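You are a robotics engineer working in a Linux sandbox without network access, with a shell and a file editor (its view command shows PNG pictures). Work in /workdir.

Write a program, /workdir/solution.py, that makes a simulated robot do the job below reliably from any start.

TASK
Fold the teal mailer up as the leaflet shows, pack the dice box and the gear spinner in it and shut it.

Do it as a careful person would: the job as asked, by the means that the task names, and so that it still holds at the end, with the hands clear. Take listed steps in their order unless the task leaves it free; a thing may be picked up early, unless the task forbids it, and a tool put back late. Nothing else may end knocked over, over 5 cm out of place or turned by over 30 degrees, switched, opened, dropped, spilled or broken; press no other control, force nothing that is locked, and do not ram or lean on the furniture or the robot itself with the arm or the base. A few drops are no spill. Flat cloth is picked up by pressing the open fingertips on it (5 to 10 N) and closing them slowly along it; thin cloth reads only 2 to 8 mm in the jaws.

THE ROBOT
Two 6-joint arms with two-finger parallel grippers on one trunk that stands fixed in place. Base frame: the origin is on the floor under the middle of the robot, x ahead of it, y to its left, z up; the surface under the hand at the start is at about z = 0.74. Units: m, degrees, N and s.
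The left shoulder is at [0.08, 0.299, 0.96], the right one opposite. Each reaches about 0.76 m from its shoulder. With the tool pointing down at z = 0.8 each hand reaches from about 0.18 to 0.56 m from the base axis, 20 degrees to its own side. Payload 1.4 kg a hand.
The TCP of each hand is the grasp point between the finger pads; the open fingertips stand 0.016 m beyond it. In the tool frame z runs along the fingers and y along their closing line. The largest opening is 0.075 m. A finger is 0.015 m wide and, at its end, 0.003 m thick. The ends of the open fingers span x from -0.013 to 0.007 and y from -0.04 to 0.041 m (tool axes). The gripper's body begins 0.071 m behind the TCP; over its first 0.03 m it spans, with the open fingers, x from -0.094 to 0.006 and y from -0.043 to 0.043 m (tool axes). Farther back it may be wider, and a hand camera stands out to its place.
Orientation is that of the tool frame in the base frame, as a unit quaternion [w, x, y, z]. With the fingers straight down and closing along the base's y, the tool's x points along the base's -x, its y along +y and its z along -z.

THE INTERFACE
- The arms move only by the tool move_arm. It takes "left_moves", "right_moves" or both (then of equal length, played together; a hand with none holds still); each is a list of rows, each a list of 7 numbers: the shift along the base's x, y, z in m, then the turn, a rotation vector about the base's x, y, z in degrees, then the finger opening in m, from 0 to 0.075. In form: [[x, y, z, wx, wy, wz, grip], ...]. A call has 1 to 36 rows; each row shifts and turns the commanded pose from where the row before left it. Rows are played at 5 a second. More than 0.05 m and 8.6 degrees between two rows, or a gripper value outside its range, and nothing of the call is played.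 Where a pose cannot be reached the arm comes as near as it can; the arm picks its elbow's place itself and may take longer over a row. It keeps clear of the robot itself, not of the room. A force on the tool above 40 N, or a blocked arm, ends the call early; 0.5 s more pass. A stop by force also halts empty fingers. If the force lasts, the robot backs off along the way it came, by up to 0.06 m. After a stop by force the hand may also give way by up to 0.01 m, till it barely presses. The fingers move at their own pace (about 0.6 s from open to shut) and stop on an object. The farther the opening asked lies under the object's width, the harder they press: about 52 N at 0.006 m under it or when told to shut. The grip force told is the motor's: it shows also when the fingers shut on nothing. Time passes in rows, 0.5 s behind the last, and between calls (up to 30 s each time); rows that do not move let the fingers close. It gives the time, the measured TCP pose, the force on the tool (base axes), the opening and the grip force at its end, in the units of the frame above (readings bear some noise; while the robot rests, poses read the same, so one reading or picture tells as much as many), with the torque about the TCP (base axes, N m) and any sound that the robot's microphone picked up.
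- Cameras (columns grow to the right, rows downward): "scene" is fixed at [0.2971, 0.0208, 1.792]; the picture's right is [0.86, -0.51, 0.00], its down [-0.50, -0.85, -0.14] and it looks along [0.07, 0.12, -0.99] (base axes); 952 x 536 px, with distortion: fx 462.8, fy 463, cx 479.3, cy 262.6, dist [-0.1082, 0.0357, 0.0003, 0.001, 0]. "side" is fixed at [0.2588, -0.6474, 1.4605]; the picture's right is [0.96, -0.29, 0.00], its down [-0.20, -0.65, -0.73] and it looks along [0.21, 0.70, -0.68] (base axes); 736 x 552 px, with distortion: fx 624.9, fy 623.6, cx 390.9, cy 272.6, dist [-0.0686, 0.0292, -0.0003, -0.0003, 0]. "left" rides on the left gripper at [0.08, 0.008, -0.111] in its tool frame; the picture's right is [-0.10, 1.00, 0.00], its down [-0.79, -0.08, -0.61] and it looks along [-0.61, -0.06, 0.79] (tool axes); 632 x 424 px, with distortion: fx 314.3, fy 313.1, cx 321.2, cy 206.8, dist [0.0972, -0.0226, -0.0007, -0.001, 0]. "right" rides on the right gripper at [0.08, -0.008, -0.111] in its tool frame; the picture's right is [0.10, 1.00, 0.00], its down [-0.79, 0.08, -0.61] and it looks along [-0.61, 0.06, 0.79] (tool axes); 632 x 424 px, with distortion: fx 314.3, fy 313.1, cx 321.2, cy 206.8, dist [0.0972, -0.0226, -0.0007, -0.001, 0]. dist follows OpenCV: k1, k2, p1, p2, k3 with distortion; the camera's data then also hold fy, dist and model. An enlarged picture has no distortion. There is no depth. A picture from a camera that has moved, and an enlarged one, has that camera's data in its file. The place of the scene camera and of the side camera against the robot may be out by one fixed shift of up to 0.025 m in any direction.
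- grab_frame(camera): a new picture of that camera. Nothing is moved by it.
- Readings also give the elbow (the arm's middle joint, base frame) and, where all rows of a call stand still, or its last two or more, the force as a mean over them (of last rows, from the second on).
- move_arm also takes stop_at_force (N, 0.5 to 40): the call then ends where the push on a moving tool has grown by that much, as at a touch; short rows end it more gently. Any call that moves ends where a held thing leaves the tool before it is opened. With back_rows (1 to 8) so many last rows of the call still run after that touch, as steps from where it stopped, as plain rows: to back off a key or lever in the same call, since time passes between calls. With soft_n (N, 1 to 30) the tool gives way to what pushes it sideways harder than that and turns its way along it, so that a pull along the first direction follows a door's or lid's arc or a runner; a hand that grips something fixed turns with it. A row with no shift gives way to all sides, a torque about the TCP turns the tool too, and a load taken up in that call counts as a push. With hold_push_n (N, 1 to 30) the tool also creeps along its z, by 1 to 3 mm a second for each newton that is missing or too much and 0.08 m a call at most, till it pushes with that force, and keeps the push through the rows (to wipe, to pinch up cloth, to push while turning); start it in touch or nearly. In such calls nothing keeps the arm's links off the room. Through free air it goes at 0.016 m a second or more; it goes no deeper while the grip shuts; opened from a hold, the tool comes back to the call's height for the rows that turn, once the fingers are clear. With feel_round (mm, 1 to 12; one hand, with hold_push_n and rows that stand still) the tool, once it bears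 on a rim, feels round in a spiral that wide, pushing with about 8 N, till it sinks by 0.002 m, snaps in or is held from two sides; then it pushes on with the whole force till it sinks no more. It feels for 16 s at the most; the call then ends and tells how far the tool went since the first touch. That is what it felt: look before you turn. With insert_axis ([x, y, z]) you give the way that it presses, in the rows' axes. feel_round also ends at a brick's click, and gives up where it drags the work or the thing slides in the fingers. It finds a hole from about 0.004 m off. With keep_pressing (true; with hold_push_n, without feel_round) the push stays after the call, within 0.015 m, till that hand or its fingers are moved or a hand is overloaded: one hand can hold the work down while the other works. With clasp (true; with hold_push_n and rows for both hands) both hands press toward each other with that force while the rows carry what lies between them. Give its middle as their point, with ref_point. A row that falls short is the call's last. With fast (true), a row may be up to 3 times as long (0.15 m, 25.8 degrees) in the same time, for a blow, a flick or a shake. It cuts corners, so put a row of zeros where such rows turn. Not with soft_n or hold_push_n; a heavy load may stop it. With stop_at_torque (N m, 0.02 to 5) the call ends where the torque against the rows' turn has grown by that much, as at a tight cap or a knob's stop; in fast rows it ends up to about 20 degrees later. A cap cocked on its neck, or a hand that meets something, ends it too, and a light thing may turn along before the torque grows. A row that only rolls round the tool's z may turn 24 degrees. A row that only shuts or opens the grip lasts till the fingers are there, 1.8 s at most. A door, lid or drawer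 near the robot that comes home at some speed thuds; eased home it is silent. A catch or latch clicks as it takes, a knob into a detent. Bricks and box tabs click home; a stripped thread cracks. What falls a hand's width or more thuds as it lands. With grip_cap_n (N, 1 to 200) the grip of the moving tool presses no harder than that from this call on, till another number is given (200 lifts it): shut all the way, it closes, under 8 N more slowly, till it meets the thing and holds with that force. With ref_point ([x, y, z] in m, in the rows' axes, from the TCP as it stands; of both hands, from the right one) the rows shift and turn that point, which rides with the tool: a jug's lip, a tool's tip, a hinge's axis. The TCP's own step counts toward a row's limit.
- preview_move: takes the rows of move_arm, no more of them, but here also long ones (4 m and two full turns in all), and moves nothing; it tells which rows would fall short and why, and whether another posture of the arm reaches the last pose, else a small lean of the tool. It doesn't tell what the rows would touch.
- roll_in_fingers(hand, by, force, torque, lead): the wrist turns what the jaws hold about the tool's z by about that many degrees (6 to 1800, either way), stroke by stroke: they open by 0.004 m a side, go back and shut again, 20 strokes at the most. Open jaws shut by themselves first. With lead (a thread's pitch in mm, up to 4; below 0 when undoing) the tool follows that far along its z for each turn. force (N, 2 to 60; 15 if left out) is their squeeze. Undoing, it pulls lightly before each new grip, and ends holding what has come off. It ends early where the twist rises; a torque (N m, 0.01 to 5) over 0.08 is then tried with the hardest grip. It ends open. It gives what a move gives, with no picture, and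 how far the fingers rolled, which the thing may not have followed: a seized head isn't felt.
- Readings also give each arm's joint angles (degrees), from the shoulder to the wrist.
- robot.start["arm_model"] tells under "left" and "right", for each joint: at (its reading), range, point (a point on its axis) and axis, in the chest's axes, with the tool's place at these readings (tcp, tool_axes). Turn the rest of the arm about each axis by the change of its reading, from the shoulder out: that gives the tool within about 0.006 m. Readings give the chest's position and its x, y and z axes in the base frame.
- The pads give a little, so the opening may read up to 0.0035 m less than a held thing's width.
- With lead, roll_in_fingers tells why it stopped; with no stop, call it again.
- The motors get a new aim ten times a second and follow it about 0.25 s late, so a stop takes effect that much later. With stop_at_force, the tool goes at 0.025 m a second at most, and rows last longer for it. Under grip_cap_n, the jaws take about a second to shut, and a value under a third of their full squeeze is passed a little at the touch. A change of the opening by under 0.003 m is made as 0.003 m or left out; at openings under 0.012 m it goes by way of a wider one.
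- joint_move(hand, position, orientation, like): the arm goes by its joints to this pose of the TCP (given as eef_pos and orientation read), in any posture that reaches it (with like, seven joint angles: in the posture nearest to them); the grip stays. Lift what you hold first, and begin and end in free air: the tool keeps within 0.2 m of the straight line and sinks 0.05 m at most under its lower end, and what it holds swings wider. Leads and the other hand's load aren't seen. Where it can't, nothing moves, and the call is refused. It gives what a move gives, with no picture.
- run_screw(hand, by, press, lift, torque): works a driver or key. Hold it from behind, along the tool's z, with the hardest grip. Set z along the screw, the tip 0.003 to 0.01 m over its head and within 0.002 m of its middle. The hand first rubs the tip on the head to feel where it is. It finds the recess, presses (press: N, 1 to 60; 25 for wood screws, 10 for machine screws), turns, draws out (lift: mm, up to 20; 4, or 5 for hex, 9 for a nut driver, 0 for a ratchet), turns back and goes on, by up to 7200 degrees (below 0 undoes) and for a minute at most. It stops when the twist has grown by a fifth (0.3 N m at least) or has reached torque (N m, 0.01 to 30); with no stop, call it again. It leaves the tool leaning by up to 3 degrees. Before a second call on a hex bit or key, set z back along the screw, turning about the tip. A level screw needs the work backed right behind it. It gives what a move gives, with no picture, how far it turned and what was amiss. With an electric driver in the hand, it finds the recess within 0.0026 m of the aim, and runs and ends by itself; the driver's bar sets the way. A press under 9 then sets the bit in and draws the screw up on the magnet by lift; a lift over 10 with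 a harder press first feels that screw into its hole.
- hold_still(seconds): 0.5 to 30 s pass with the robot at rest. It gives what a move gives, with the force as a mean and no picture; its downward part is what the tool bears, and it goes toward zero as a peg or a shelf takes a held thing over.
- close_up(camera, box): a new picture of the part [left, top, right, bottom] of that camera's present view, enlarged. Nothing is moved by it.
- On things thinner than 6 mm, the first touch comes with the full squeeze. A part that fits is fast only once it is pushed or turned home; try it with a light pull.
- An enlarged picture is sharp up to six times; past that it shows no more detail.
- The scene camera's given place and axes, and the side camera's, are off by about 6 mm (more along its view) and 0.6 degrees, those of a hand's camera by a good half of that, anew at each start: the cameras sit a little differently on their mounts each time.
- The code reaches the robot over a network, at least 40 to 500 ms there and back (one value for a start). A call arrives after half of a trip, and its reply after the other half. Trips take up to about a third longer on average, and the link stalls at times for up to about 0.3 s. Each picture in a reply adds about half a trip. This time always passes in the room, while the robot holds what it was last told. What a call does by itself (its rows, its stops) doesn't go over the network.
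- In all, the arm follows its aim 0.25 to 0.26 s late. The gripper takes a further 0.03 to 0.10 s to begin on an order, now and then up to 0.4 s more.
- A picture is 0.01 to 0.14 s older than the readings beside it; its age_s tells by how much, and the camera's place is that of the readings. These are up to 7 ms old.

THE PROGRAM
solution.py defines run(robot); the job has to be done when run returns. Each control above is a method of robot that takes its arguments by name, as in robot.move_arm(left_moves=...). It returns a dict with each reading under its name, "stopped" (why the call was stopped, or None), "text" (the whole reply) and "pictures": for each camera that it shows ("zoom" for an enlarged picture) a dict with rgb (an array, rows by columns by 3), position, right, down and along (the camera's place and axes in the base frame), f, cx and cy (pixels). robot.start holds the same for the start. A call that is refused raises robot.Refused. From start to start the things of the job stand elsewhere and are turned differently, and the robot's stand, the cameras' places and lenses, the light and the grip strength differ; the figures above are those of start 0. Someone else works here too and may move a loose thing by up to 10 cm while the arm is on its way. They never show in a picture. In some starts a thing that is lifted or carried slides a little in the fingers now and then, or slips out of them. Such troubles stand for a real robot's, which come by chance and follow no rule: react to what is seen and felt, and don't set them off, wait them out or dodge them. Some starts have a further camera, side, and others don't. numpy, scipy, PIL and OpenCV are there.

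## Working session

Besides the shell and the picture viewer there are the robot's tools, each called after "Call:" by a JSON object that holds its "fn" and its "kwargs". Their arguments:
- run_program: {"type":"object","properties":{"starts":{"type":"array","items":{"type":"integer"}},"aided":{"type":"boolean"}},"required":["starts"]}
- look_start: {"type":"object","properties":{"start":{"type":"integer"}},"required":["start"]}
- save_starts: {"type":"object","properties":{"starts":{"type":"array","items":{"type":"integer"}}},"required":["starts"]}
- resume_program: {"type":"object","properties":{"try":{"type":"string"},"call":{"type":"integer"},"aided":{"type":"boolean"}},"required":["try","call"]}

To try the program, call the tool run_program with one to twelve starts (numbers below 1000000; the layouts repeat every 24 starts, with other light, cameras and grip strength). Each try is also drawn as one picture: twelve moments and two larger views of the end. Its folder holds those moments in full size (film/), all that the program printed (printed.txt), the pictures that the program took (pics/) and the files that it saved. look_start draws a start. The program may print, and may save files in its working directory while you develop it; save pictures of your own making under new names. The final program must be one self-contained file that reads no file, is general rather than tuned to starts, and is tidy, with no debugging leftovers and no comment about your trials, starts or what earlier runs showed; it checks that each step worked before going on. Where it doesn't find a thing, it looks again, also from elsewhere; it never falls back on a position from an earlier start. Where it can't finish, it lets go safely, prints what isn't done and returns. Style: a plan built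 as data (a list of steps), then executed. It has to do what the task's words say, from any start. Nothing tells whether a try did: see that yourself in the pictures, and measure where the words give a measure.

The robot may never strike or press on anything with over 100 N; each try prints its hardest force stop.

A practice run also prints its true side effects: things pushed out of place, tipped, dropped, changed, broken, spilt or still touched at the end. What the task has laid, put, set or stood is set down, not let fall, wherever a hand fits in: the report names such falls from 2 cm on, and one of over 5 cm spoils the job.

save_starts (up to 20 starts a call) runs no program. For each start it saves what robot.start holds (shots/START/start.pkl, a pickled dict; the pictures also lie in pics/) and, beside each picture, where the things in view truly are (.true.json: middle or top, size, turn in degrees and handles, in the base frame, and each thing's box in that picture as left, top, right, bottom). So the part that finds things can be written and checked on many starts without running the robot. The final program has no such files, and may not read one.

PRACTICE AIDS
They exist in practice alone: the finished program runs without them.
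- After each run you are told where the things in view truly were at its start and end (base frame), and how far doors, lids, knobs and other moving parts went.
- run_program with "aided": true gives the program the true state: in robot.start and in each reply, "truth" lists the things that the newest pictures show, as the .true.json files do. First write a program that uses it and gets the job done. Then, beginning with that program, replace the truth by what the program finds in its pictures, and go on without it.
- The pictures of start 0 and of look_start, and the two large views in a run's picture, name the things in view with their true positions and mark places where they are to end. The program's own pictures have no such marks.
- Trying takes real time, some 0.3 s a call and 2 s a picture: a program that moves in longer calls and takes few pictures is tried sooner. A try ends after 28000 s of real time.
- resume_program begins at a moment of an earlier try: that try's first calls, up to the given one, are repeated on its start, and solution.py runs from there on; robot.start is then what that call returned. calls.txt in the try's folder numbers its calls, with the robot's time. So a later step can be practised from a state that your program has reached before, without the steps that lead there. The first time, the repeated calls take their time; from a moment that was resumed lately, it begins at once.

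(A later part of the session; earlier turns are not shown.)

```bash
cd /workdir && cat dev/steps.py
```

```text
# ---------------------------------------------------------------- folding

REST = at((240, -50, 130), tool(-45, 0, -10))
CORNER = (5, 0, 16)  # the corner of the fingertips that touches first when the hand leans


def bear_down(job, side, landing, force):
    """Land softly, then build up the force."""
    job.do({side: [landing, stay(force=0.2 * np.array(force), point=CORNER, rows=2), stay(force=force, point=CORNER, rows=3)]}, 0.05)


def press_base(job, side, x, y, width, yaw=0, force=(0, 0, -15)):
    """Hold the mailer down with two fingertips, the hand leaning away toward yaw."""
    lean = tool(yaw, 0, -42)
    job.do({side: [at((x, y, 90), lean, CORNER, width), at((x, y, 12), lean, CORNER)]})
    bear_down(job, side, at((x, y, 3), lean, CORNER), force)


def let_go_base(job, side, yaw=0, away=0):
    lean, place = tool(yaw, 0, -42), job.where(side, CORNER) * [1, 1, 0]
    job.do({side: [stay(point=CORNER), at(place + [0, 0, 12], lean, CORNER), at(place + [*away * np.array(cos_sin(yaw)), 85], lean, CORNER), REST]})


def clamp(job, side, way, thickness=2.7):
    """Go astride the card and shut the fingers on it."""
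    job.do({side: [way, stay(rows=2), stay(0, rows=5)]}, 0.08)
    if not thickness / 4 < job.arms[HAND[side]].width / MM < thickness + 3 or np.linalg.norm(job.lag(HAND[side])) > 9 * MM:
        raise Trouble(f"the {HAND[side]} hand has missed the card")


def pinch_up(job, side, edge, outward, upright, roll=24):
    """Pinch a flat flap between its edge and the card behind its crease, and tip it up a little."""
    edge, outward = np.array([*edge, 0.0]), np.array([*outward, 0.0])
    axis = np.cross(outward, [0, 0, 1])
    sign, low = np.sign(upright[:, 1] @ outward), -1 if abs(upright[2, 0]) < 0.05 else 5
    level, outer, middle = turn(-3.5 * axis) @ upright, (low, 37.5 * sign, 16), (low, -8 * sign, 16)
    start = edge + 4 * outward
    job.do({side: [at(start + [0, 0, 60], level, outer, 75), at(start + [0, 0, 8], level, outer)]})
    job.do({side: [at(start + [0, 0, 1], level, outer), stay(force=(0, 0, -19), point=middle, rows=4)]}, 0.05)
    job.do({side: [stay(45, (0, 0, -19), middle, 5)]}, grip_cap_n=12)
    width = job.arms[HAND[side]].width / MM
    inner, parted = ((low, -sign * (w / 2 + 1.5), 16) for w in (width, min(width + 6, 75)))
    place = job.where(side, inner) * [1, 1, 0] + [0, 0, 2] - 3 * outward
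    raised = turn(roll * axis) @ upright
    job.do({side: [at(place, raised, inner, force=(0, 0, -19), rows=5)]}, 0.2)
    job.do({side: [at(place, raised, parted, min(width + 6, 75), rows=3), at(place + [0, 0, 25], raised, parted), at(start + [0, 0, 55], upright, outer, 75)]})


def slip_under(job, side, start, end, rotation, pad):
    """Feel for the table with the lower finger, then slide it under a tipped flap, just clear of the table lest it dig in."""
    job.do({side: [at((*start, 10), rotation, pad)]})
    job.do({side: [at((*start, 2), rotation, pad), stay(force=(0, 0, -4), point=pad, rows=2)]}, 0.05)
    table = job.where(side, pad)[2]
    z = table + 2.2 if table > -4.5 else 3.5
    job.note(f"table at {table:.1f}")
    job.do({side: [at((*start, z), rotation, pad, rows=2), at((*end, z), rotation, pad)]}, 0.04)
    job.note(f"under {job.where(side, pad).round(1)}")


def drag(job, tracks):
    """Slide what lies under the shut fingertips of one or both hands along tracks in the base frame."""
    down, along, up = {}, {}, {}
    for side, track in tracks.items():
        track = np.array(track) / MM
        back = (job.arms[HAND[side]].points[0] / MM - track)[:, :2]
        far = np.linalg.norm(back, axis=1).max()
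        clear_of_trunk = np.arccos(np.clip((240 - track[:, 0].min()) / 130, -1, 0.2))
        yaw = np.clip(np.arctan2(back[3, 1], back[3, 0]), -clear_of_trunk, clear_of_trunk)
        lean = tool(np.degrees(yaw), 0, -np.clip((far - 400) / 4.5, 15, 42))
        ahead = np.gradient(track, axis=0)
        ahead /= np.linalg.norm(ahead, axis=1)[:, None] + 1
        down[HAND[side]] = [at(track[0] + [0, 0, z], lean, CORNER, 0) for z in (70, 10)]
        along[HAND[side]] = [at(track[0], lean, CORNER, rows=3), *(stay(force=(0, 0, -force), point=CORNER, rows=2) for force in (2.5, 9))]
        along[HAND[side]] += [at(p, lean, CORNER, force=4 * a - [0, 0, 9]) for p, a in zip(track[1:], ahead[1:])]
        up[HAND[side]] = [stay(point=CORNER, rows=2), at(track[-1] + [0, 0, 70], lean, CORNER)]
    job.move(down, 0.2)
    job.move(along, 0.08)
    job.move(up)


def stage(side, x, y, skew):
    """A pose of the mailer with its lid away from the robot, but for a skew toward this side."""
    return lying(x, -side * y, -90 - side * skew)


def off_stage(job):
    """The shift and the turn that the flat blank lacks for its back wall to be folded."""
    miss = gap(stage(job.lead, 0.385, 0.045, 31), job.pose)
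    return miss[:2], np.degrees(miss[5])


def arrange(job, side):
    """Shift or swivel the flat blank toward its place. The fingertips slip a little, so they go a little farther."""
    shift, angle = off_stage(job)
    x, y = job.pose[:2, 3]
    if abs(angle) > 20:
        shift = np.zeros(2) if 0.33 < x < 0.45 and abs(y) < 0.08 else np.array([0.42 - x, -y])
    length = np.linalg.norm(shift)
    if length > (0.012 if abs(angle) < 8 else 0.03):
        spots = {1 if 2 * y + shift[1] < 0 else -1: np.zeros(2)}
        target = nudged(job.pose, np.r_[shift, 0, 0, 0, 0] * min(1.2 + 0.01 / length, 0.12 / length))
    else:
        angle = np.clip(1.25 * angle + 5 * np.sign(angle), -70, 70)
        right = 95 * MM * np.array(cos_sin(-90 - yaw_of(job.pose) - angle / 2))
        spots, target = {1: right, -1: -right}, job.pose @ frame(turn([0, 0, angle]))
    drag(job, {s: [apply(blend(job.pose, target, t), [*spot, CARD]) for t in np.linspace(0, 1, 7)] for s, spot in spots.items()})
    job.travel(LOOKOUT)
    job.pose = search_mailer(job.look("scene"), blend(job.pose, target, 0.8), job.angles, range(-32, 33, 4))[0]


CLEAR_OF_EDGE = stage(1, 0.483, 0.055, 6)


def move_out(job, side):
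    """Slide the mailer to where its flat front wall lies well inside the table's edge."""
    target = nudged(job.pose, 1.15 * gap(CLEAR_OF_EDGE, job.pose))
    drag(job, {s: [apply(blend(job.pose, target, t), [0.1 * s, -0.01, CARD]) for t in np.linspace(0, 1, 7)] for s in HAND})
    job.pose = CLEAR_OF_EDGE


def tip_wing(job, side):
    pinch_up(job, side, (123.5, 172), (1, 0), tool(-90, 0, -24), 28)


def tip_front(job, side):
    pinch_up(job, side, (30, -112.2), (0, -1), tool(0, 0, -20), 29)


def tip_side(job, side):
    pinch_up(job, side, (209.6, -24), (1, 0), tool(-90, 0, -18), 27)


WING_GRIP = (90, 168, 1.3), turn([0, 0, 20]) @ turn([0, 90, 0]) @ tool(-90)


def raise_back(job, side):
    """Take the lid by a wing and swing it far over, so that the back wall stays up; on the way, bring the mailer square."""
    press_base(job, -side, 5, -36, 55, -65, (0, 0, -12.5))
    now = job.angle("back")
    if now < 10:
        spatula, lower = turn([0, 0, 20]) @ turn([0, 65, 0]) @ tool(-90), (-1, -15, 16)
        job.do({side: [at((150, 188, 30), spatula, lower, 30)]})
        slip_under(job, side, (135, 184), (90, 168), spatula, lower)
        wing = folded("right wing", back=3, lid=2, wing=22)
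    else:
        wing = job.panel(side, "wing", wing=np.interp(now, [20, 60], [22, job.angle("wing", side)]))
        job.do({side: [at((190, 205, 25), WING_GRIP[1], grip=50, on=wing), at((145, 188, 1.3), WING_GRIP[1], on=wing), at(*WING_GRIP, on=wing)]})
    clamp(job, side, at(*WING_GRIP, grip=0, rows=5, on=wing))
    job.note("shut")

    def swing(angle, along=0, down=0):
        c, s = cos_sin(angle)
        way = at(*WING_GRIP, on=folded("right wing", back=angle, lid=np.interp(angle, [0, 90, 115, 145], [2, 0, -10, -35]), wing=np.interp(angle, [20, 60], [22, 0])))
        way.force = along * np.array([0, -s, c]) - [0, 0, down]
        way.point = inverse(way.pose)[:3] @ folded("back", back=angle) @ [0.057, 0.1125, 0, 1]
        return way

    job.do({side: [swing(a, a / 30) for a in (*range(10 + int(now / 10) * 10, 91, 10), 75, 60, 48)]}, 0.08)
    job.note("half")
    let_go_base(job, -side, -65)
    job.pose = stage(side, 0.435, -0.02, 24)
    job.do({side: [swing(50)]}, 0.08)
    job.note("carried")
    press_base(job, -side, 5, -36, 55, -65, (0, 0, -12.5))
    job.do({side: [swing(a, a / 30) for a in range(60, 101, 10)] + [swing(114, 3, 4)]}, 0.08)
    job.note("117")
    let_go_base(job, -side, -65, 50)
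    job.note("free")
    job.do({side: [swing(a, 0, 8) for a in (130, 145)]}, 0.08)
    job.call("hold_still", seconds=5)
    job.note("over")
    job.do({side: [swing(a, 0, (a - 80) / 15) for a in range(130, 79, -10)]}, 0.1)
    job.note("back")
    job.pose = stage(side, 0.45, 0, 0)
    job.do({side: [swing(80)]}, 0.08)
    job.note("there")
    job.do({side: [stay(40, rows=3), at((150, 190, 1.3), WING_GRIP[1], on=folded("lid", back=80)), at((220, 20, 130), tool(-20, 0, -50)), REST]})
    job.note("done")


class Push:
    """A fingertip that turns a flap about its crease, pushing square to it with as much force as it takes."""

    def __init__(self, job, side, name, spot, rotation, point, **angles):
        self.job, self.side, self.point, self.force = job, side, point, 2.0
        self.rotation = rotation if callable(rotation) else lambda angle: rotation
        flat = job.panel(side, name, **{**angles, name.replace(" ", "_"): 0})
        hinge, axis = crease_line(full(name))
        self.axis, self.normal = flat[:3, :3] @ axis, flat[:3, 2]
        spot = np.multiply([*spot, 0], MM)
        hinge = hinge + axis * (axis @ (spot - hinge))
        self.hinge, self.lever = apply(flat, hinge) / MM, flat[:3, :3] @ (spot - hinge) / MM

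    def way(self, angle, force=0):
        place = self.hinge + turn(self.axis * angle) @ self.lever
        return at(place, self.rotation(angle), self.point, force=force * turn(self.axis * (angle - 12)) @ self.normal)

    def felt(self):
        """The flap's angle, from where the fingertip is."""
        arm = self.job.where(self.side, self.point) - self.hinge
        return (np.degrees(np.arctan2(np.cross(self.lever, arm) @ self.axis, self.lever @ arm)) + 90) % 360 - 90

    def to(self, end, most=9, step=18):
        angle = self.felt()
        for _ in range(int((end - angle) / step) + 5):
            goal = min(angle + step, end)
            self.job.do({self.side: [self.way((angle + goal) / 2, self.force), self.way(goal, self.force)]}, 0.08)
            before, angle = angle, self.felt()
            self.job.trace(self, goal, angle)
            if angle > end - 3 or (self.force >= most and angle < before + 2):
                break
            self.force = float(np.clip(self.force + 0.15 * (goal - angle), 1, most))
        return angle

    def ease(self, end):
        """The ways that let the flap spring back slowly."""
        start = self.felt()
        return [self.way(start + t * (end - start), self.force * max(0, 1 - 1.3 * t)) for t in np.linspace(0.2, 1, 5)]


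def raise_front(job, side):
    """Push the front wall over as far as it goes, so that it springs back to about square."""
    scoop, pad, now = tool(22, 42), (-1, 13, 16), job.angle("front")
    push = Push(job, side, "front", (26, -99), lambda angle: tool(22, np.interp(angle, [70, 130], [42, 52])), pad)
    job.do({side: [at((26, -128, 25 if now < 35 else 95), scoop, pad, 26)]})
    press_base(job, -side, 14, 24, 0, force=(0, -3.5, -18))
    if now < 35:
        slip_under(job, side, (26, -121), (26, -102), scoop, pad)
    else:
        job.do({side: [push.way(now - 12)]}, 0.08)
    push.to(144, 7)
    job.call("hold_still", seconds=10)
    job.note("over")
    job.do({side: push.ease(72) + [at((30, -92, 75), scoop, pad), at((30, -120, 110), tool(0, 20), pad), REST]}, 0.12)
    let_go_base(job, -side)
    job.note("done")


def fold_ear(job, side, end):
    """Push the ear at the back (end 1) or front (end -1) round, low down; it springs back to about square."""
    if end > 0:
        lean = turning([15, 90, 160], [tool(-100, -46), tool(-105, -46), tool(-135, -46)])
    else:
        lean = turning([15, 75, 160], [turn([22, 0, 0]) @ tool(0, 0, -44), tool(10, 0, -44), tool(32, 0, -44)])
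    first = lean(0)
    push = Push(job, side, "back ear" if end > 0 else "front ear", (118, 65.5 * end), lean, TIP)
    behind = push.hinge + push.lever - (17 if end > 0 else 28) * push.normal * [1, 1, 0]
    job.do({side: [at(behind + [35, 0, 70], first, grip=0), at(behind + [35, 0, 10], first), at(behind, first)]})
    job.note("behind")
    push.to(164, 4, 24)
    job.call("hold_still", seconds=2)
    job.note("round")
    job.do({side: push.ease(60) + [at((135, 25 * end, 25), lean(75)), at((175, 10 * end, 90), lean(75))]}, 0.12)
    job.note("eased")


def front_grip(angle, height=46, **more):
    """The fingers astride the front wall, the hand leaning to its own side."""
    return at((30, -51.5 - height, 1.35), turn([90, 0, 0]) @ tool(0, 0, -40), on=folded("front", front=angle), **more)


WORKPLACE = stage(1, 0.417, 0, 0)


def carry(job, side):
    """Slide the mailer to where both hands reach all of it, by its front wall."""
    now = job.angle("front")
    job.do({side: [front_grip(now, 110, grip=45), front_grip(now, 70)]})
    clamp(job, side, front_grip(now))
    job.pose = WORKPLACE
    job.do({side: [front_grip(now)]}, 0.08)
    job.do({side: [stay(45, rows=3), front_grip(now, 110), REST]})
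    job.note("carried")


def fold_ears(job, side):
    press_base(job, -side, 10, 0, 40)
    for end in (1, -1):
        fold_ear(job, side, end)
    job.do({side: [REST]})
    let_go_base(job, -side)
    job.note("ears")


def on_wall(outer, top, inner, reach, y=-10):
    """A spot on the outside of the inner wall and the way into the wall, with the side's creases at these angles."""
    wall = folded("inner", outer=outer, top=top, inner=inner)
    return apply(wall, np.array([reach, y, 0]) * MM) / MM, wall[:3, 2]


def raise_side(job, side, hold, most):
    """Get a finger under the side wall and push it upright with at most this force; hold() brings in the other hand."""
    if job.angle("outer", side) > 35:
        return hold()
    scoop, pad = tool(-90, -42, -10), (-1, -39, 16)
    job.do({side: [at((228, -22, 30), scoop, pad, 75)]})
    hold()
    slip_under(job, side, (219, -22), (200, -22), scoop, pad)
    arc = [on_wall(a, 0, 0, reach, y) for a, reach, y in ((12, 194, -18), (25, 185, -10), (40, 165, -5), (50, 138, 0))]
    job.do({side: [at(spot, scoop, pad, force=1.5 * inward) for spot, inward in arc]}, 0.1)
    job.note("up")
    push = Push(job, side, "outer", (138, 0), scoop, pad)
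    push.to(104, most, 14)
    job.call("hold_still", seconds=3)
    job.note("stop")
    job.do({side: push.ease(45) + [at((175, -10, 115), scoop, pad)]}, 0.12)
    job.note("rest")


def ear_grip(angle, out=0, **more):
    """The fingers astride the back ear, leaning away from the lid."""
    way = at((111 + 0.6 * out, 85 + 0.8 * out, 1.35), turn([-90, 0, 0]) @ tool(0, 0, -38), on=folded("back ear", back=angle, back_ear=90), **more)
    if way.force.any():
        way.point = apply(inverse(way.pose), np.array([80, 41, 0]) * MM)
    return way


def hold_back(job, side):
    """Set the back wall upright by its ear and hold the mailer down there."""
    now = job.angle("back")
    job.do({side: [ear_grip(now, 80, grip=40), ear_grip(now, 35)]})
    clamp(job, side, ear_grip(now))
    job.do({side: [ear_grip(angle, force=(0, 0, -force)) for angle, force in zip(np.linspace(now, 86, 4), (3, 6, 9, 12))]}, 0.05)
    job.angles["back"] = 86
    job.note("back held")


def let_go_back(job, side):
    job.do({side: [stay(rows=2), stay(30, rows=3), ear_grip(86, 70), REST]})


def shut_front(job, side):
    """Push the front wall upright, so that its ear lies where the side wall will roll over it."""
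    lean = tool(-45, 0, -33)
    push = Push(job, side, "front", (40, -95), lean, TIP)
    job.do({side: [at((60, -98, 90), lean, grip=0), push.way(48)]})
    push.to(100, 4)
    job.do({side: push.ease(65) + [at((70, -85, 100), lean)]}, 0.1)
    job.note("front shut")


def roll_side(job, side):
    """Bend the side wall inward over the ears and, closing the fingers astride it, roll it down inside."""
    def pusher(angles, force, reach=191):
        spot, inward = on_wall(*angles, reach)
        return at(spot, tool(-90, -42, -20), (-1, 39, 16), 75, force * inward)

    def pinch(angles, height, force, reach=195):
        (x, y, z), inward = on_wall(*angles, reach)
        width = np.hypot(85 - x, z - height)
        lean = np.degrees(np.arctan2(z - height, 85 - x))
        return at((x, y, z), tool(-90, -lean, -25), (-1, width / 2 + 1.5, 16), width, force * inward)

    steps = ((88, 62, 25), 38), ((90, 75, 28), 35), ((90, 88, 35), 30), ((90, 90, 50), 26), ((90, 90, 65), 21), ((90, 90, 80), 18)
    if job.angle("top", side) + job.angle("inner", side) < 50:
        job.do({side: [at((215, -10, 130), tool(-90, -42, -20), (-1, 39, 16), 75), pusher((37, 0, 0), 0)]})
        job.do({side: [pusher(a, 1.5) for a in ((45, 5, 10), (60, 12, 15), (75, 15, 18), (85, 20, 20))]}, 0.1)
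        job.note("again")
        job.do({side: [pusher(a, 2.5) for a in ((85, 40, 22), (85, 55, 22))]}, 0.08)
    else:
        def outer_finger(x, z, force=0):
            return at((x, -10, z), tool(-90, -52, -20), (-1, -39, 16), 75, (-force, 0, 0))

        job.do({side: [outer_finger(160, 100), outer_finger(145, 30)]})
        job.do({side: [outer_finger(122, 30, 1), outer_finger(105, 36, 3), outer_finger(86, 40, 4), stay(force=(-4, 0, 0), rows=2)]}, 0.06)
    job.note("bent")
    for angles, height in steps:
        job.do({side: [pinch(angles, height, 2)]}, 0.05)
        job.note(f"rolled{sum(angles)}")
    seat_side(job, side)


def wall_grip(z, roll=0, **more):
    return at((79.85, -10, z), tool(-90, roll, -25), **more)


def seat_side(job, side):
    """Squeeze the rolled wall, rocking the hand to lift its tab over the floor, and draw the tab down into its slot."""
    clicks = job.clicks
    for _ in range(4):
        job.do({side: [wall_grip(19, -12, grip=0, rows=6), wall_grip(19, rows=3)]})
        job.note("shut")
        if 6 < job.arms[HAND[side]].width / MM < 12:
            break
        job.do({side: [wall_grip(19, 6, grip=26, rows=5)]})
    else:
        raise Trouble(f"the {HAND[side]} wall does not roll in")
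    for force, squeeze in ((12, 8), (17, 8), (22, 11)):
        job.do({side: [stay(rows=3), wall_grip(13, force=(0, 0, -force), rows=8), stay(force=(0, 0, -force), rows=2)]}, grip_cap_n=squeeze)
        job.note("slid")
        if job.clicks > clicks or job.where(side)[2] < 10:
            break
    job.do({side: [stay(rows=2), stay(35, rows=3), at((79.85, -30, 100), tool(-90, 0, -25)), REST]}, grip_cap_n=200)
    job.note("side")


def click_side(job, side):
    """Press on the inner edge of the wall's top, which drives the tab into its slot and levels the top."""
    if HAND[side] in job.pressed:
        job.do({side: [at((79.85, -30, 100), tool(-90, 0, -25), grip=35), wall_grip(19)]})
        seat_side(job, side)
    lean = tool(0, 10, 6)
    job.do({side: [at((76, -25, 100), lean, grip=0), at((76, -10, 72), lean)]})
    job.do({side: [at((76, -10, 61), lean), stay(force=(0, 0, -20), rows=6)]}, 0.05)
    job.note("pressed")
    if job.where(side)[2] > 52:
        job.pressed.add(HAND[side])
    job.do({side: [stay(rows=3), at((76, -20, 100), lean), REST]})


def side_grip(out=0, **more):
    return at((79.85, -14 - 0.25 * out, 42 + out), tool(-90, 0, -42), **more)


def hold_side(job, side):
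    """Hold the mailer down by a finished side wall."""
    job.do({side: [side_grip(50, grip=35)]})
    clamp(job, side, side_grip(), 9.4)
    job.do({side: [stay(force=(0, 0, -13), rows=2)]})
    job.note("side held")


def let_go_side(job, side):
    job.do({side: [stay(rows=2), stay(35, rows=3), side_grip(50), REST]})


def first_side(job, side):
    raise_side(job, side, lambda: press_base(job, -side, 25, 0, 0), 8)
    shut_front(job, side)
    let_go_base(job, -side)
    hold_back(job, -side)
    roll_side(job, side)
    let_go_back(job, -side)


def second_side(job, side):
    raise_side(job, side, lambda: hold_side(job, -side), 3.5)
    roll_side(job, side)
    let_go_side(job, -side)


def twist_wing(job, side):
    """Take the wing by its faces and turn it about its crease."""
    def grip(angle, out=0, **more):
        return at((100 + 0.75 * out, 170 + 0.65 * out, 1.35), turn([-90, 0, 0]) @ tool(0, 0, -50), on=job.panel(side, "wing", wing=angle), **more)

    now = job.angle("wing", side) + 15
    job.do({side: [grip(now, 90, grip=40), grip(now, 40)]})
    clamp(job, side, grip(now))
    job.note("gripped")
    job.do({side: [grip(angle) for angle in np.linspace(now, 112, 7)[1:]]})
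    job.note("twisted")
    job.do({side: [grip(angle) for angle in (95, 78, 62)] + [stay(35, rows=3), grip(62, 60)]})
    job.note("let go")


def flatten_wing(job, side):
    """Sweep the wing on with the front finger while the other one comes to back the lid, and squeeze it flat."""
    tilt = job.panel(side, "lid") @ inverse(folded("lid", back=90))
    lean = tool(0, 0, -70)

    def sweep(angle, reach=40, force=0):
        c, s = cos_sin(angle)
        width = np.interp(angle, [60, 85, 105, 120, 140, 160], [40, 58, 48, 38, 27, 14])
        return at((72.1 + reach * c, 51.5 - reach * s, 118), lean, (-1, width / 2 + 1.5, 16), width, (-force, 0, 0), on=tilt)

    job.do({side: [sweep(45, 90), sweep(35, 45)]})
    job.note("behind")
    job.do({side: [sweep(angle, force=1.5) for angle in range(60, 166, 15)]}, 0.06)
    job.note("round")
    job.do({side: [at((34, 50, 118), lean, grip=0, rows=4, on=tilt)]})
    job.call("hold_still", seconds=3)
    job.note("flat")
    job.do({side: [sweep(angle) for angle in range(160, 69, -15)] + [sweep(45, 80), REST]}, 0.1)
    job.note("wing")


def twist_tuck(job, side):
    """Take the tuck flap by its faces and fold it well over, bending the lid back as it goes."""
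    def grip(lid, tuck, out=0, **more):
        return at((15 + 0.7 * out, 243 + 0.7 * out, 1.35), turn([-90, 0, 0]) @ tool(0, 0, -46), on=job.panel(side, "tuck", lid=lid, tuck=tuck), **more)

    lid, now = job.angle("lid"), job.angle("tuck") + 15
    job.do({side: [grip(lid, now, 100, grip=45), grip(lid, now, 45)]})
    clamp(job, side, grip(lid, now))
    job.note("gripped")
    job.do({side: [grip(*angles) for angles in np.linspace((lid, now), (-48, 115), 8)[1:]]})
    job.call("hold_still", seconds=5)
    job.note("twisted")
    job.do({side: [grip(*angles) for angles in np.linspace((-48, 115), (-5, 62), 5)[1:]] + [stay(35, rows=3), grip(-5, 62, 70), REST]})
    job.note("tuck")


def press_side(job, side):
    """Hold the mailer down on the top of a side wall, near the front, where the lid comes last."""
    lean = tool(0, 0, -65)
    for x in (76.5, 73):
        job.do({side: [at((120, -28, 90), lean, CORNER, 30), at((100, -28, 76), lean, CORNER), at((x, -28, 72), lean, CORNER)]})
        bear_down(job, side, at((x, -28, 60.5), lean, CORNER, rows=2), (0, 0, -14))
        job.note("side pressed")
        if job.where(side, CORNER)[2] > 48:
            return
        job.do({side: [at((125, -40, 60), lean, CORNER)]}, 0.08)
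    raise Trouble(f"the {HAND[side]} hand has slipped off the wall")


def unpress_side(job, side):
    lean = tool(0, 0, -65)
    job.do({side: [at((78, -28, 64), lean, CORNER, rows=3), at((95, -28, 74), lean, CORNER), at((130, -28, 100), lean), REST]})


def reopen_lid(job, side):
    """With a finger's flank under the tuck's edge, bend the half shut lid back till it stays open."""
    def under(lid, force=0, short=(0, 0, 0)):
        edge = apply(job.panel(side, "tuck", lid=lid), np.array([0, 266, 1.35]) * MM) / MM
        return at(edge + short, tool(0, 42, -25), (-1, -8, -4), 0, -force * job.panel(side, "lid", lid=lid)[:3, 2])

    now = job.angle("lid")
    press_side(job, -side)
    job.do({side: [under(now, short=(0, -55, 25)), under(now, short=(0, -12, -10))]})
    job.note("before")
    for lid in np.linspace(now, -45, 6):
        job.do({side: [under(lid, 1.5)]}, 0.1)
        job.note("back")
    job.do({side: [under(-25), under(-5), under(10, short=(0, -25, 25)), REST]}, 0.1)
    unpress_side(job, -side)


def close_lid(job, side):
    """With a fingertip on the tuck and the other on the lid, bend the tuck in and lead it behind the front wall."""
    def astride(lid, tuck, on_tuck, on_lid, near=28, slack=0):
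        flap, top = job.panel(side, "tuck", lid=lid, tuck=tuck), job.panel(side, "lid", lid=lid)
        roll = max(5, lid + tuck / 2 - 90)
        across, depth = near * np.array(cos_sin(lid + tuck - 90 - roll))
        width = across + max(depth, 0) * np.tan(np.radians(max(lid - roll, 0))) + slack
        spot = apply(flap, np.array([0, 212.1 + near, 0]) * MM) / MM
        return at(spot, turn([roll, 0, 0]) @ tool(0, 0, -40), (3, width / 2 + 1, 16), width, on_tuck * flap[:3, 2] + on_lid * top[:3, 2])

    def pressing(lid, force):
        top = job.panel(side, "lid", lid=lid)
        return at(apply(top, np.array([0, 186, 0]) * MM) / MM, tool(0, 15, -40), (3, -31, 16), 60, force * top[:3, 2])

    lid, tuck = job.angle("lid"), job.angle("tuck")
    first = astride(lid, tuck - 12, 0, 0, slack=20)
    press_side(job, -side)
    job.do({side: [at((130, -10, 220), tool(0, 8, -40), grip=40), Way(frame(None, (0, 0, 0.04)) @ first.pose, first.grip)]})
    job.do({side: [first]}, 0.08)
    job.note("above")
    for step in ((lid + 8, tuck + 5, 1, 0, 28, 15), (6, 78, 2, 0, 28, 8), (18, 88, 2.5, 0.7), (30, 97, 2.5, 1.5), (42, 107, 2.5, 2),
                 (50, 114, 3, 2.5), (59, 114, 3, 2.5), (67, 110, 3, 3)):
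        job.do({side: [astride(*step)]}, 0.05)
        job.note(f"lid{step[0]:.0f}")
    job.do({side: [astride(70, 105, 1.5, 3.5)]}, 0.05)
    job.note("lid70")
    unpress_side(job, -side)
    job.note("lid71")
    for step in ((76, 3), (83, 5), (90, 8)):
        job.do({side: [pressing(*step)]}, 0.05)
        job.note(f"press{step[1]:.0f}")
    job.do({side: [stay(rows=2), at((30, -30, 130), tool(0, 15, -40)), REST]})
    job.note("closed")


def fold_wing(job, side):
    hold_side(job, -side)
    twist_wing(job, side)
    flatten_wing(job, side)
    let_go_side(job, -side)


def fold_tuck(job, side):
    hold_side(job, -side)
    twist_tuck(job, side)
    let_go_side(job, -side)


def press_lid(job, side):
    """Press on the lid near its crease and near its tuck: it is home if both lie level."""
    lean, heights = tool(-20, 0, -30), []
    job.do({side: [at((20, 0, 130), lean, grip=0)]})
    for y in (35, -35):
        job.do({side: [stay(), at((0, y, 90), lean)]})
        job.do({side: [at((0, y, 62), lean), stay(force=(0, 0, -10), rows=4)]}, 0.05)
        heights.append(job.where(side)[2])
        job.do({side: [stay(rows=2), at((0, y, 90), lean)]})
    job.note(f"heights {np.round(heights, 1)}")
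    if heights[1] < heights[0] + 3.5:
        job.pressed.add("lid")
    job.do({side: [REST]})
```

```bash
cd /workdir && cat dev/job.py && cat dev/dbg.py && cat exp/g1.py exp/g2.py mk.sh
```

```text
# ---------------------------------------------------------------- moves in the mailer's frame
# x runs to the mailer's right, y toward its lid; places are in mm. Moves are written for the
# right hand (side 1) and mirrored for the left hand (side -1).

HAND = {1: "right", -1: "left"}
TIP = (-1, 0, 16)


def tool(yaw, roll=0, pitch=0):
    """Fingers down with the camera toward yaw, then turned about the tool's x and y."""
    return turn([0, 0, yaw]) @ np.diag([1.0, -1, -1]) @ turn([roll, 0, 0]) @ turn([0, pitch, 0])


def at(place, rotation, point=TIP, grip=None, force=(0, 0, 0), rows=1, on=None):
    """A waypoint that puts a point of the tool at a place of the mailer, or of a folded panel (on)."""
    pose = frame(rotation, (np.array(place, float) - rotation @ point) * MM)
    return Way(pose if on is None else on @ pose, None if grip is None else grip * MM, force, np.array(point) * MM, rows)


def stay(grip=None, force=(0, 0, 0), point=TIP, rows=1):
    return Way(None, None if grip is None else grip * MM, force, np.array(point) * MM, rows)


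def full(name):
    return name if name in PANELS else "right " + name.replace("_", " ")


def folded(name, **angles):
    """A panel's pose in the mailer's frame; the keywords name creases on the right side."""
    return panel_poses(np.eye(4), {full(k): v for k, v in angles.items()})[full(name)]


def turning(angles, rotations):
    """The tool's rotation as a function of a flap's angle, through the given ones."""
    between = Slerp(angles, Rotation.from_matrix(np.array(rotations)))
    return lambda angle: between(np.clip(angle, angles[0], angles[-1])).as_matrix()


def cos_sin(angle):
    return np.cos(np.radians(angle)), np.sin(np.radians(angle))


def lying(x, y, yaw):
    return frame(turn([0, 0, yaw]), [x, y, TABLE])


def yaw_of(T):
    return np.degrees(np.arctan2(T[1, 0], T[0, 0]))


def around(pose, margin, *shapes):
    """Points that enclose the mailer, with its creases as in any of the shapes, by a margin in mm."""
    corners = np.vstack([apply(T, np.c_[outline, np.zeros(len(outline))] * MM)
                         for angles in shapes for T, (_, _, _, outline) in zip(panel_stack(pose, angles), PANELS.values())])
    return (corners[:, None] + np.vstack([np.eye(3), -np.eye(3)]) * margin * MM).reshape(-1, 3)


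LOOKOUT = {HAND[side]: at((350, -245 * side, 1035), tool(-109 * side, 0, -40)).pose for side in HAND}
ASIDE = [{HAND[side]: at((x, -y * side, z), tool(180, 0, pitch)).pose for side in HAND}
         for x, y, z, pitch in ((280, 470, 950, 0), (450, 480, 1010, -20), (400, 250, 1010, -20), (290, 250, 950, 0))]
POSE_SPREAD = np.r_[0.01, 0.01, 0.0003, np.radians([0.15, 0.15, 6])]
VIEW_SPREAD = np.r_[[1 * MM] * 3, np.radians([0.15] * 3)]


class Job(Rig):
    """The hands at work on the mailer, whose pose and crease angles are as last seen."""

    def __init__(self, robot):
        super().__init__(robot)
        self.pose = lying(0.42, 0, 0)
        self.angles = dict.fromkeys(CREASES, 0.0)
        self.spreads = dict.fromkeys(CREASES, 1.0)
        self.lead = 1
        self.surveyed = False
        self.places = {}
        self.held = {}
        self.pressed = set()

    def crease(self, name, side):
        name = name.replace("_", " ")
        return name if name in PANELS else f"{HAND[side]} {name}"

    def see(self, side=1, outcomes=()):
        """Measure the mailer with the scene camera and both hands' cameras. Its creases are as they were
        or as in one of the outcomes, each of which gives some creases' angles and by how much they may differ."""
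        guesses = [[{**known, **{self.crease(name, side): change[k] for name, change in outcome.items()}}
                    for k, known in enumerate((self.angles, self.spreads))] for outcome in (*outcomes, {})]
        for hands, turns in ((LOOKOUT, ()), (LOOKOUT, range(-40, 41, 4)), (ASIDE[0], range(-180, 180, 4)), (ASIDE[2], range(-180, 180, 4))):
            self.travel(hands)
            for _ in range(2 if turns else 0):
                view = self.look("scene")
                self.pose = max((search_mailer(view, self.pose, angles, turns) for angles, _ in guesses), key=lambda found: found[1])[0]
            views = [self.look(camera, around(self.pose, 25, guesses[0][0], self.angles)) for camera in self.lenses]
            shapes = [measure(views, self.pose, *guess) for guess in guesses]
            shape = max(shapes, key=lambda other: other.likeness + 45 * (other is shapes[0]))
            if shape.share > 0.55:
                self.pose, self.angles = lying(*shape.pose[:2, 3], yaw_of(shape.pose)), shape.angles
                self.spreads = {crease: min(spread, 5) for crease, spread in shape.spreads.items()}
                return
        raise Trouble("the mailer cannot be made out")

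    def placed(self, side, way):
        across, swap = np.diag([side, 1, 1, 1.0]), np.diag([1, side, 1, 1.0])
        pose = None if way.pose is None else self.pose @ across @ way.pose @ swap
        return Way(pose, way.grip, self.pose[:3, :3] @ (way.force * [side, 1, 1]), way.point * [1, side, 1], way.rows)

    def do(self, paths, speed=0.15, **options):
        return self.move({HAND[s]: [self.placed(s, way) for way in path] for s, path in paths.items()}, speed, **options)

    def where(self, side, point=TIP):
        """Where a point of the tool is now, mirrored like the moves."""
        T = inverse(self.pose) @ self.arms[HAND[side]].pose
        return apply(T, np.multiply(point, [1, side, 1]) * MM) * [side, 1, 1] / MM

    def angle(self, name, side=1):
        return self.angles[self.crease(name, side)]

    def panel(self, side, name, **angles):
        """A panel's pose as last seen, or with other crease angles, mirrored like the moves."""
        seen = {crease: self.angle(crease.replace("right ", ""), side) for crease in CREASES if "left" not in crease}
        return folded(name, **{**seen, **angles})

import pickle, os, time, glob
from PIL import Image
np.set_printoptions(precision=4, suppress=True, linewidth=200)
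LOG=open('log.txt','w') if __name__!='offline' else None
def log(*a):
    LOG.write(' '.join(str(x) for x in a)+'\n'); LOG.flush()
def short(n): return ''.join(w[0] for w in n.split()) if ' ' in n else n
def show(a): return ' '.join(f'{short(k)}={v:.0f}' for k,v in a.items() if abs(v)>1.5)
def true_angles(truth):
    return {t['name'][12:].replace(' wall top',' top').replace(' wall','').replace('lid wing','wing').replace('tuck flap','tuck'):t['now'] for t in truth if 'now' in t}
def fine_truth(truth):
    m=[t for t in truth if t['name']=='teal mailer']
    if not m: return None
    m=m[0]; R=turn([0,0,m['yaw']])[:2,:2]
    ref={'right outer wall':(83.2,0),'left outer wall':(-83.2,0),'front wall':(0,-51.5),'back wall':(0,51.5)}
    A=[(0,0)]; B=[m['centre'][:2]]
    for t in truth:
        if t['name'][12:] in ref: A.append(np.array(ref[t['name'][12:]])*MM); B.append(t['pivot'][:2])
    A=np.array(A,float); B=np.array(B,float); a=(A-A.mean(0))@R.T; c=B-B.mean(0)
    d=(a[:,0]*c[:,1]-a[:,1]*c[:,0]).sum()/((a*a).sum()+0.01); R=turn([0,0,m['yaw']+np.degrees(d)])
    return frame(R,[*(B.mean(0)-R[:2,:2]@A.mean(0)),0.74])
STD=('stops so far','time','left_','right_','chest','left joints allow','right joints allow','taken')
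class Spy:
    def __init__(s,robot,n=0): s._r=robot; s.start=robot.start; s.Refused=robot.Refused; s.n=n; s.truth=robot.start.get('truth',[]); s.t=0
    def __getattr__(s,name):
        def f(**kw):
            r=getattr(s._r,name)(**kw); s.n+=1; s.truth=r.get('truth',s.truth); s.t=r.get('time',s.t)
            ex=[l for l in r['text'].split('\n') if not l.startswith(STD) and name not in('close_up',) and not(name=='preview_move' and 'every row' in l)]
            if ex or r['stopped']: log('   !!',s.n,name,r['stopped'] or '',' / '.join(ex)[:300])
            return r
        return f
def pack(o):
    if type(o).__module__==Rig.__module__: return {'__cls':type(o).__name__,'d':pack(o.__dict__)}
    if isinstance(o,dict): return {k:pack(v) for k,v in o.items()}
    if isinstance(o,(list,tuple)): return type(o)(pack(v) for v in o)
    return o
def unpack(o):
    if isinstance(o,dict) and '__cls' in o:
        c=globals()[o['__cls']]; x=c.__new__(c); x.__dict__.update(unpack(o['d'])); return x
    if isinstance(o,dict): return {k:unpack(v) for k,v in o.items()}
    if isinstance(o,(list,tuple)): return type(o)(unpack(v) for v in o)
    return o
class Dev(Job):
    nsnap=0; snaps=(); D=None; override=False; verbose=True; k=0
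    def call(s,name,**kw):
        r=Rig.call(s,name,**kw); s.known={**getattr(s,'known',{}),**true_angles(s.robot.truth)}; s.save(); return r
    def save(s):
        os.makedirs('ck',exist_ok=True)
        pickle.dump((s.robot.n,s.robot.truth,pack({k:v for k,v in s.__dict__.items() if k not in('robot','fixed','reply','snaps','lenses','shots')})),open(f'ck/{s.robot.n}.pkl','wb'))
    def look(s,*a,**k):
        v=Job.look(s,*a,**k); X=fine_truth(s.robot.truth)
        s.shots=getattr(s,'shots',[])[-2:]+[dict(png=cv2.imencode('.png',v.rgb)[1],f=v.f,c=v.c,dist=v.dist,pose=v.pose,bodies=[b for a in s.arms.values() for b in a.bodies()],T=X)]; return v
    def see(s,side=1,outcomes=()):
        before=(s.pose,dict(s.angles),dict(s.spreads),side,outcomes); t=time.time()
        try: Job.see(s,side,outcomes)
        finally:
            Ts=[x['T'] for x in s.shots if x['T'] is not None]
            if Ts and s.D is None: s.D=s.pose@inverse(Ts[0]); log('D',(gap(s.pose,Ts[0])*1000).round(1))
            T=s.D@Ts[0] if Ts else s.pose; A={c:s.known.get(c,s.angles[c]) for c in CREASES}
            pickle.dump((s.shots,before,T,A),open(f'see{s.robot.n:04d}.pkl','wb'))
        e=gap(s.pose,T); old=s.__dict__.setdefault('seen',{}); big=np.abs(e*[1e3,1e3,0,0,0,100]).max()>2
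        txt=' '.join(f"{short(c)}={A[c]:.0f}"+(f"({s.angles[c]-A[c]:+.0f})" if abs(s.angles[c]-A[c])>2.5 else '') for c in CREASES if abs(A[c]-old.get(c,0))>2.5 or abs(s.angles[c]-A[c])>2.5); old.update(A)
        log(f"[{s.robot.n}] {s.robot.t:.0f}s SEE {T[0,3]*1000:.0f},{T[1,3]*1000:.0f},{yaw_of(T):.0f}"+(f" ERR({e[0]*1000:.1f},{e[1]*1000:.1f},{np.degrees(e[5]):.1f})" if big else ''),txt)
        if s.override: s.pose,s.angles=T,A
        s.save()
    def note(s,tag):
        if s.D is None or tag[:2]=='==': return log(f'[{s.robot.n}]',tag)
        T=fine_truth(s.robot.truth); D=np.eye(4) if T is None else inverse(s.pose)@s.D@T; m=[t for t in s.robot.truth if t['name']=='teal mailer']
        F=lambda h:(s.arms[h].force@s.pose[:3,:3]).round(0)
        now=true_angles(s.robot.truth); old=s.__dict__.setdefault('told',{}); ch={k:v for k,v in now.items() if abs(v-old.get(k,0))>0.9}; old.update(ch); V=lambda v:','.join(str(int(round(x))) for x in v); H=''
        for sd,h in HAND.items():
            p=s.where(sd)
            if np.abs(p-old.get(h,0)).max()>2 and p[0]<225: H+=f" {h[0].upper()}({V(p)}) F({V(F(h))}) w{s.arms[h].width/MM:.0f}"; old[h]=p
        z=[(round(t['centre'][2]*1000-741),t['tilt']) for t in m]
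        if tag[:4]=='item' or tag=='slid': H+=' '+str([(apply(inverse(T),t['centre'])[:2]*1000).round().tolist() for t in s.robot.truth if t['name'] in('dice box','gear spinner') and T is not None])
        log(f"\n[{s.robot.n}] {s.robot.t:.0f}s {tag}: {' '.join(f'{short(k)}={v:.0f}' for k,v in ch.items())} | d{V([*D[:2,3]/MM,turn_of(D[:3,:3])[2]])}{'' if z==[(0,0)] else z}{H}")
        for t,*a in s.snaps:
            if t==tag: s.snap(*a)
    def trace(s,p,goal,angle):
        v=s.where(p.side,p.point)-p.hinge; LOG.write(f'{goal:.0f}>{angle:.0f} f{p.force:.1f} r{np.linalg.norm(np.cross(v,p.axis)):.0f}; ')
    def snap(s,cam,p=(0,0,50),half=170):
        s.nsnap+=1
        if cam in SIDES: r=s.call('grab_frame',camera=cam); rgb=r['pictures'][cam]['rgb']
        else:
            v=s.lenses[cam] if cam in s.lenses else s.robot.__dict__.get('side') or View(s.robot.start['pictures'][cam]); P=apply(s.pose,np.array(p)*MM); u=v.project(P); hp=half*MM*v.f[0]/np.linalg.norm(P-v.pose[:3,3]); H,W=v.rgb.shape[:2]
            r=s.call('close_up',camera=cam,box=[int(max(0,u[0]-hp)),int(max(0,u[1]-hp*.75)),int(min(W,u[0]+hp)),int(min(H,u[1]+hp*.75))]); rgb=r['pictures']['zoom']['rgb']
        Image.fromarray(rgb).save(f's{s.nsnap:02d}.png'); LOG.write(f'snap{s.nsnap} ')
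def resume(robot,run,n):
    d=glob.glob(f'/workdir/runs/{run}*')[0]; s0=pickle.load(open(f'/workdir/shots/{int(d.split("start")[-1])}/start.pkl','rb'))
    s=Dev(type('R',(),{'start':s0}))
    m=max(k for k in (int(os.path.basename(f)[:-4]) for f in glob.glob(d+'/ck/*.pkl')) if k<=n)
    _,truth,st=pickle.load(open(f'{d}/ck/{m}.pkl','rb')); s.__dict__.update(unpack(st))
    s.__dict__.setdefault('held',{}); s.__dict__.setdefault('pressed',set()); s.__dict__.setdefault('clicks',0); s.robot=Spy(robot,n); s.robot.truth=truth; s.nsnap=0; s.lenses.update({c:View(p) for c,p in s0['pictures'].items()if c=='scene'}); s.robot.side=View(s0['pictures']['side']) if 'side' in s0['pictures'] else None
    return s
def go(j,a=None,b=None):
    idx=lambda w:[i for i,x in enumerate(PLAN) if w in x.what][0]
    for j.k in range(j.k if a is None else idx(a),len(PLAN) if b is None else idx(b)+1):
        if not carry_out(j,PLAN[j.k]):
            if PLAN[j.k].vital: return log('FAILED',PLAN[j.k].what)
            log('== TROUBLE not done:',PLAN[j.k].what)
    log('DONE')
def place(x,y,yaw): return frame(turn([0,0,yaw]),[x,y,TABLE])
def spring(b,h):
    "force the tool exerts (mailer axes), from the joint lag"
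    a=b.arms[h]; qc,_=a.solve(a.aim,a.q); tau=(qc-a.q-a.push)*a.STIFFNESS; T,J=a.jacobian(a.q); Jp=J[:3]+np.cross(J[3:].T,0.016*T[:3,2]).T
    w=1/np.array([.3,.8,.6,.05,.06,.05]); return (np.linalg.lstsq(Jp.T*w[:,None],tau*w,rcond=None)[0]@b.pose[:3,:3]).round(1)

def guard(f):
    def g(robot):
        import traceback
        try: f(robot)
        except Exception as e: log('CRASH',repr(e),[(x.name,x.lineno) for x in traceback.extract_tb(e.__traceback__)][1:])
    return g
def run(robot):
    go(Dev(Spy(robot)))
def run(robot):
    j=resume(robot,'069_start23',246); go(j,'fold the back wall up')
cat dev/core.py dev/model.py dev/see.py dev/job.py dev/steps.py dev/items.py dev/plan.py dev/dbg.py exp/$1.py > solution.py; echo "run=guard(run)" >> solution.py
```

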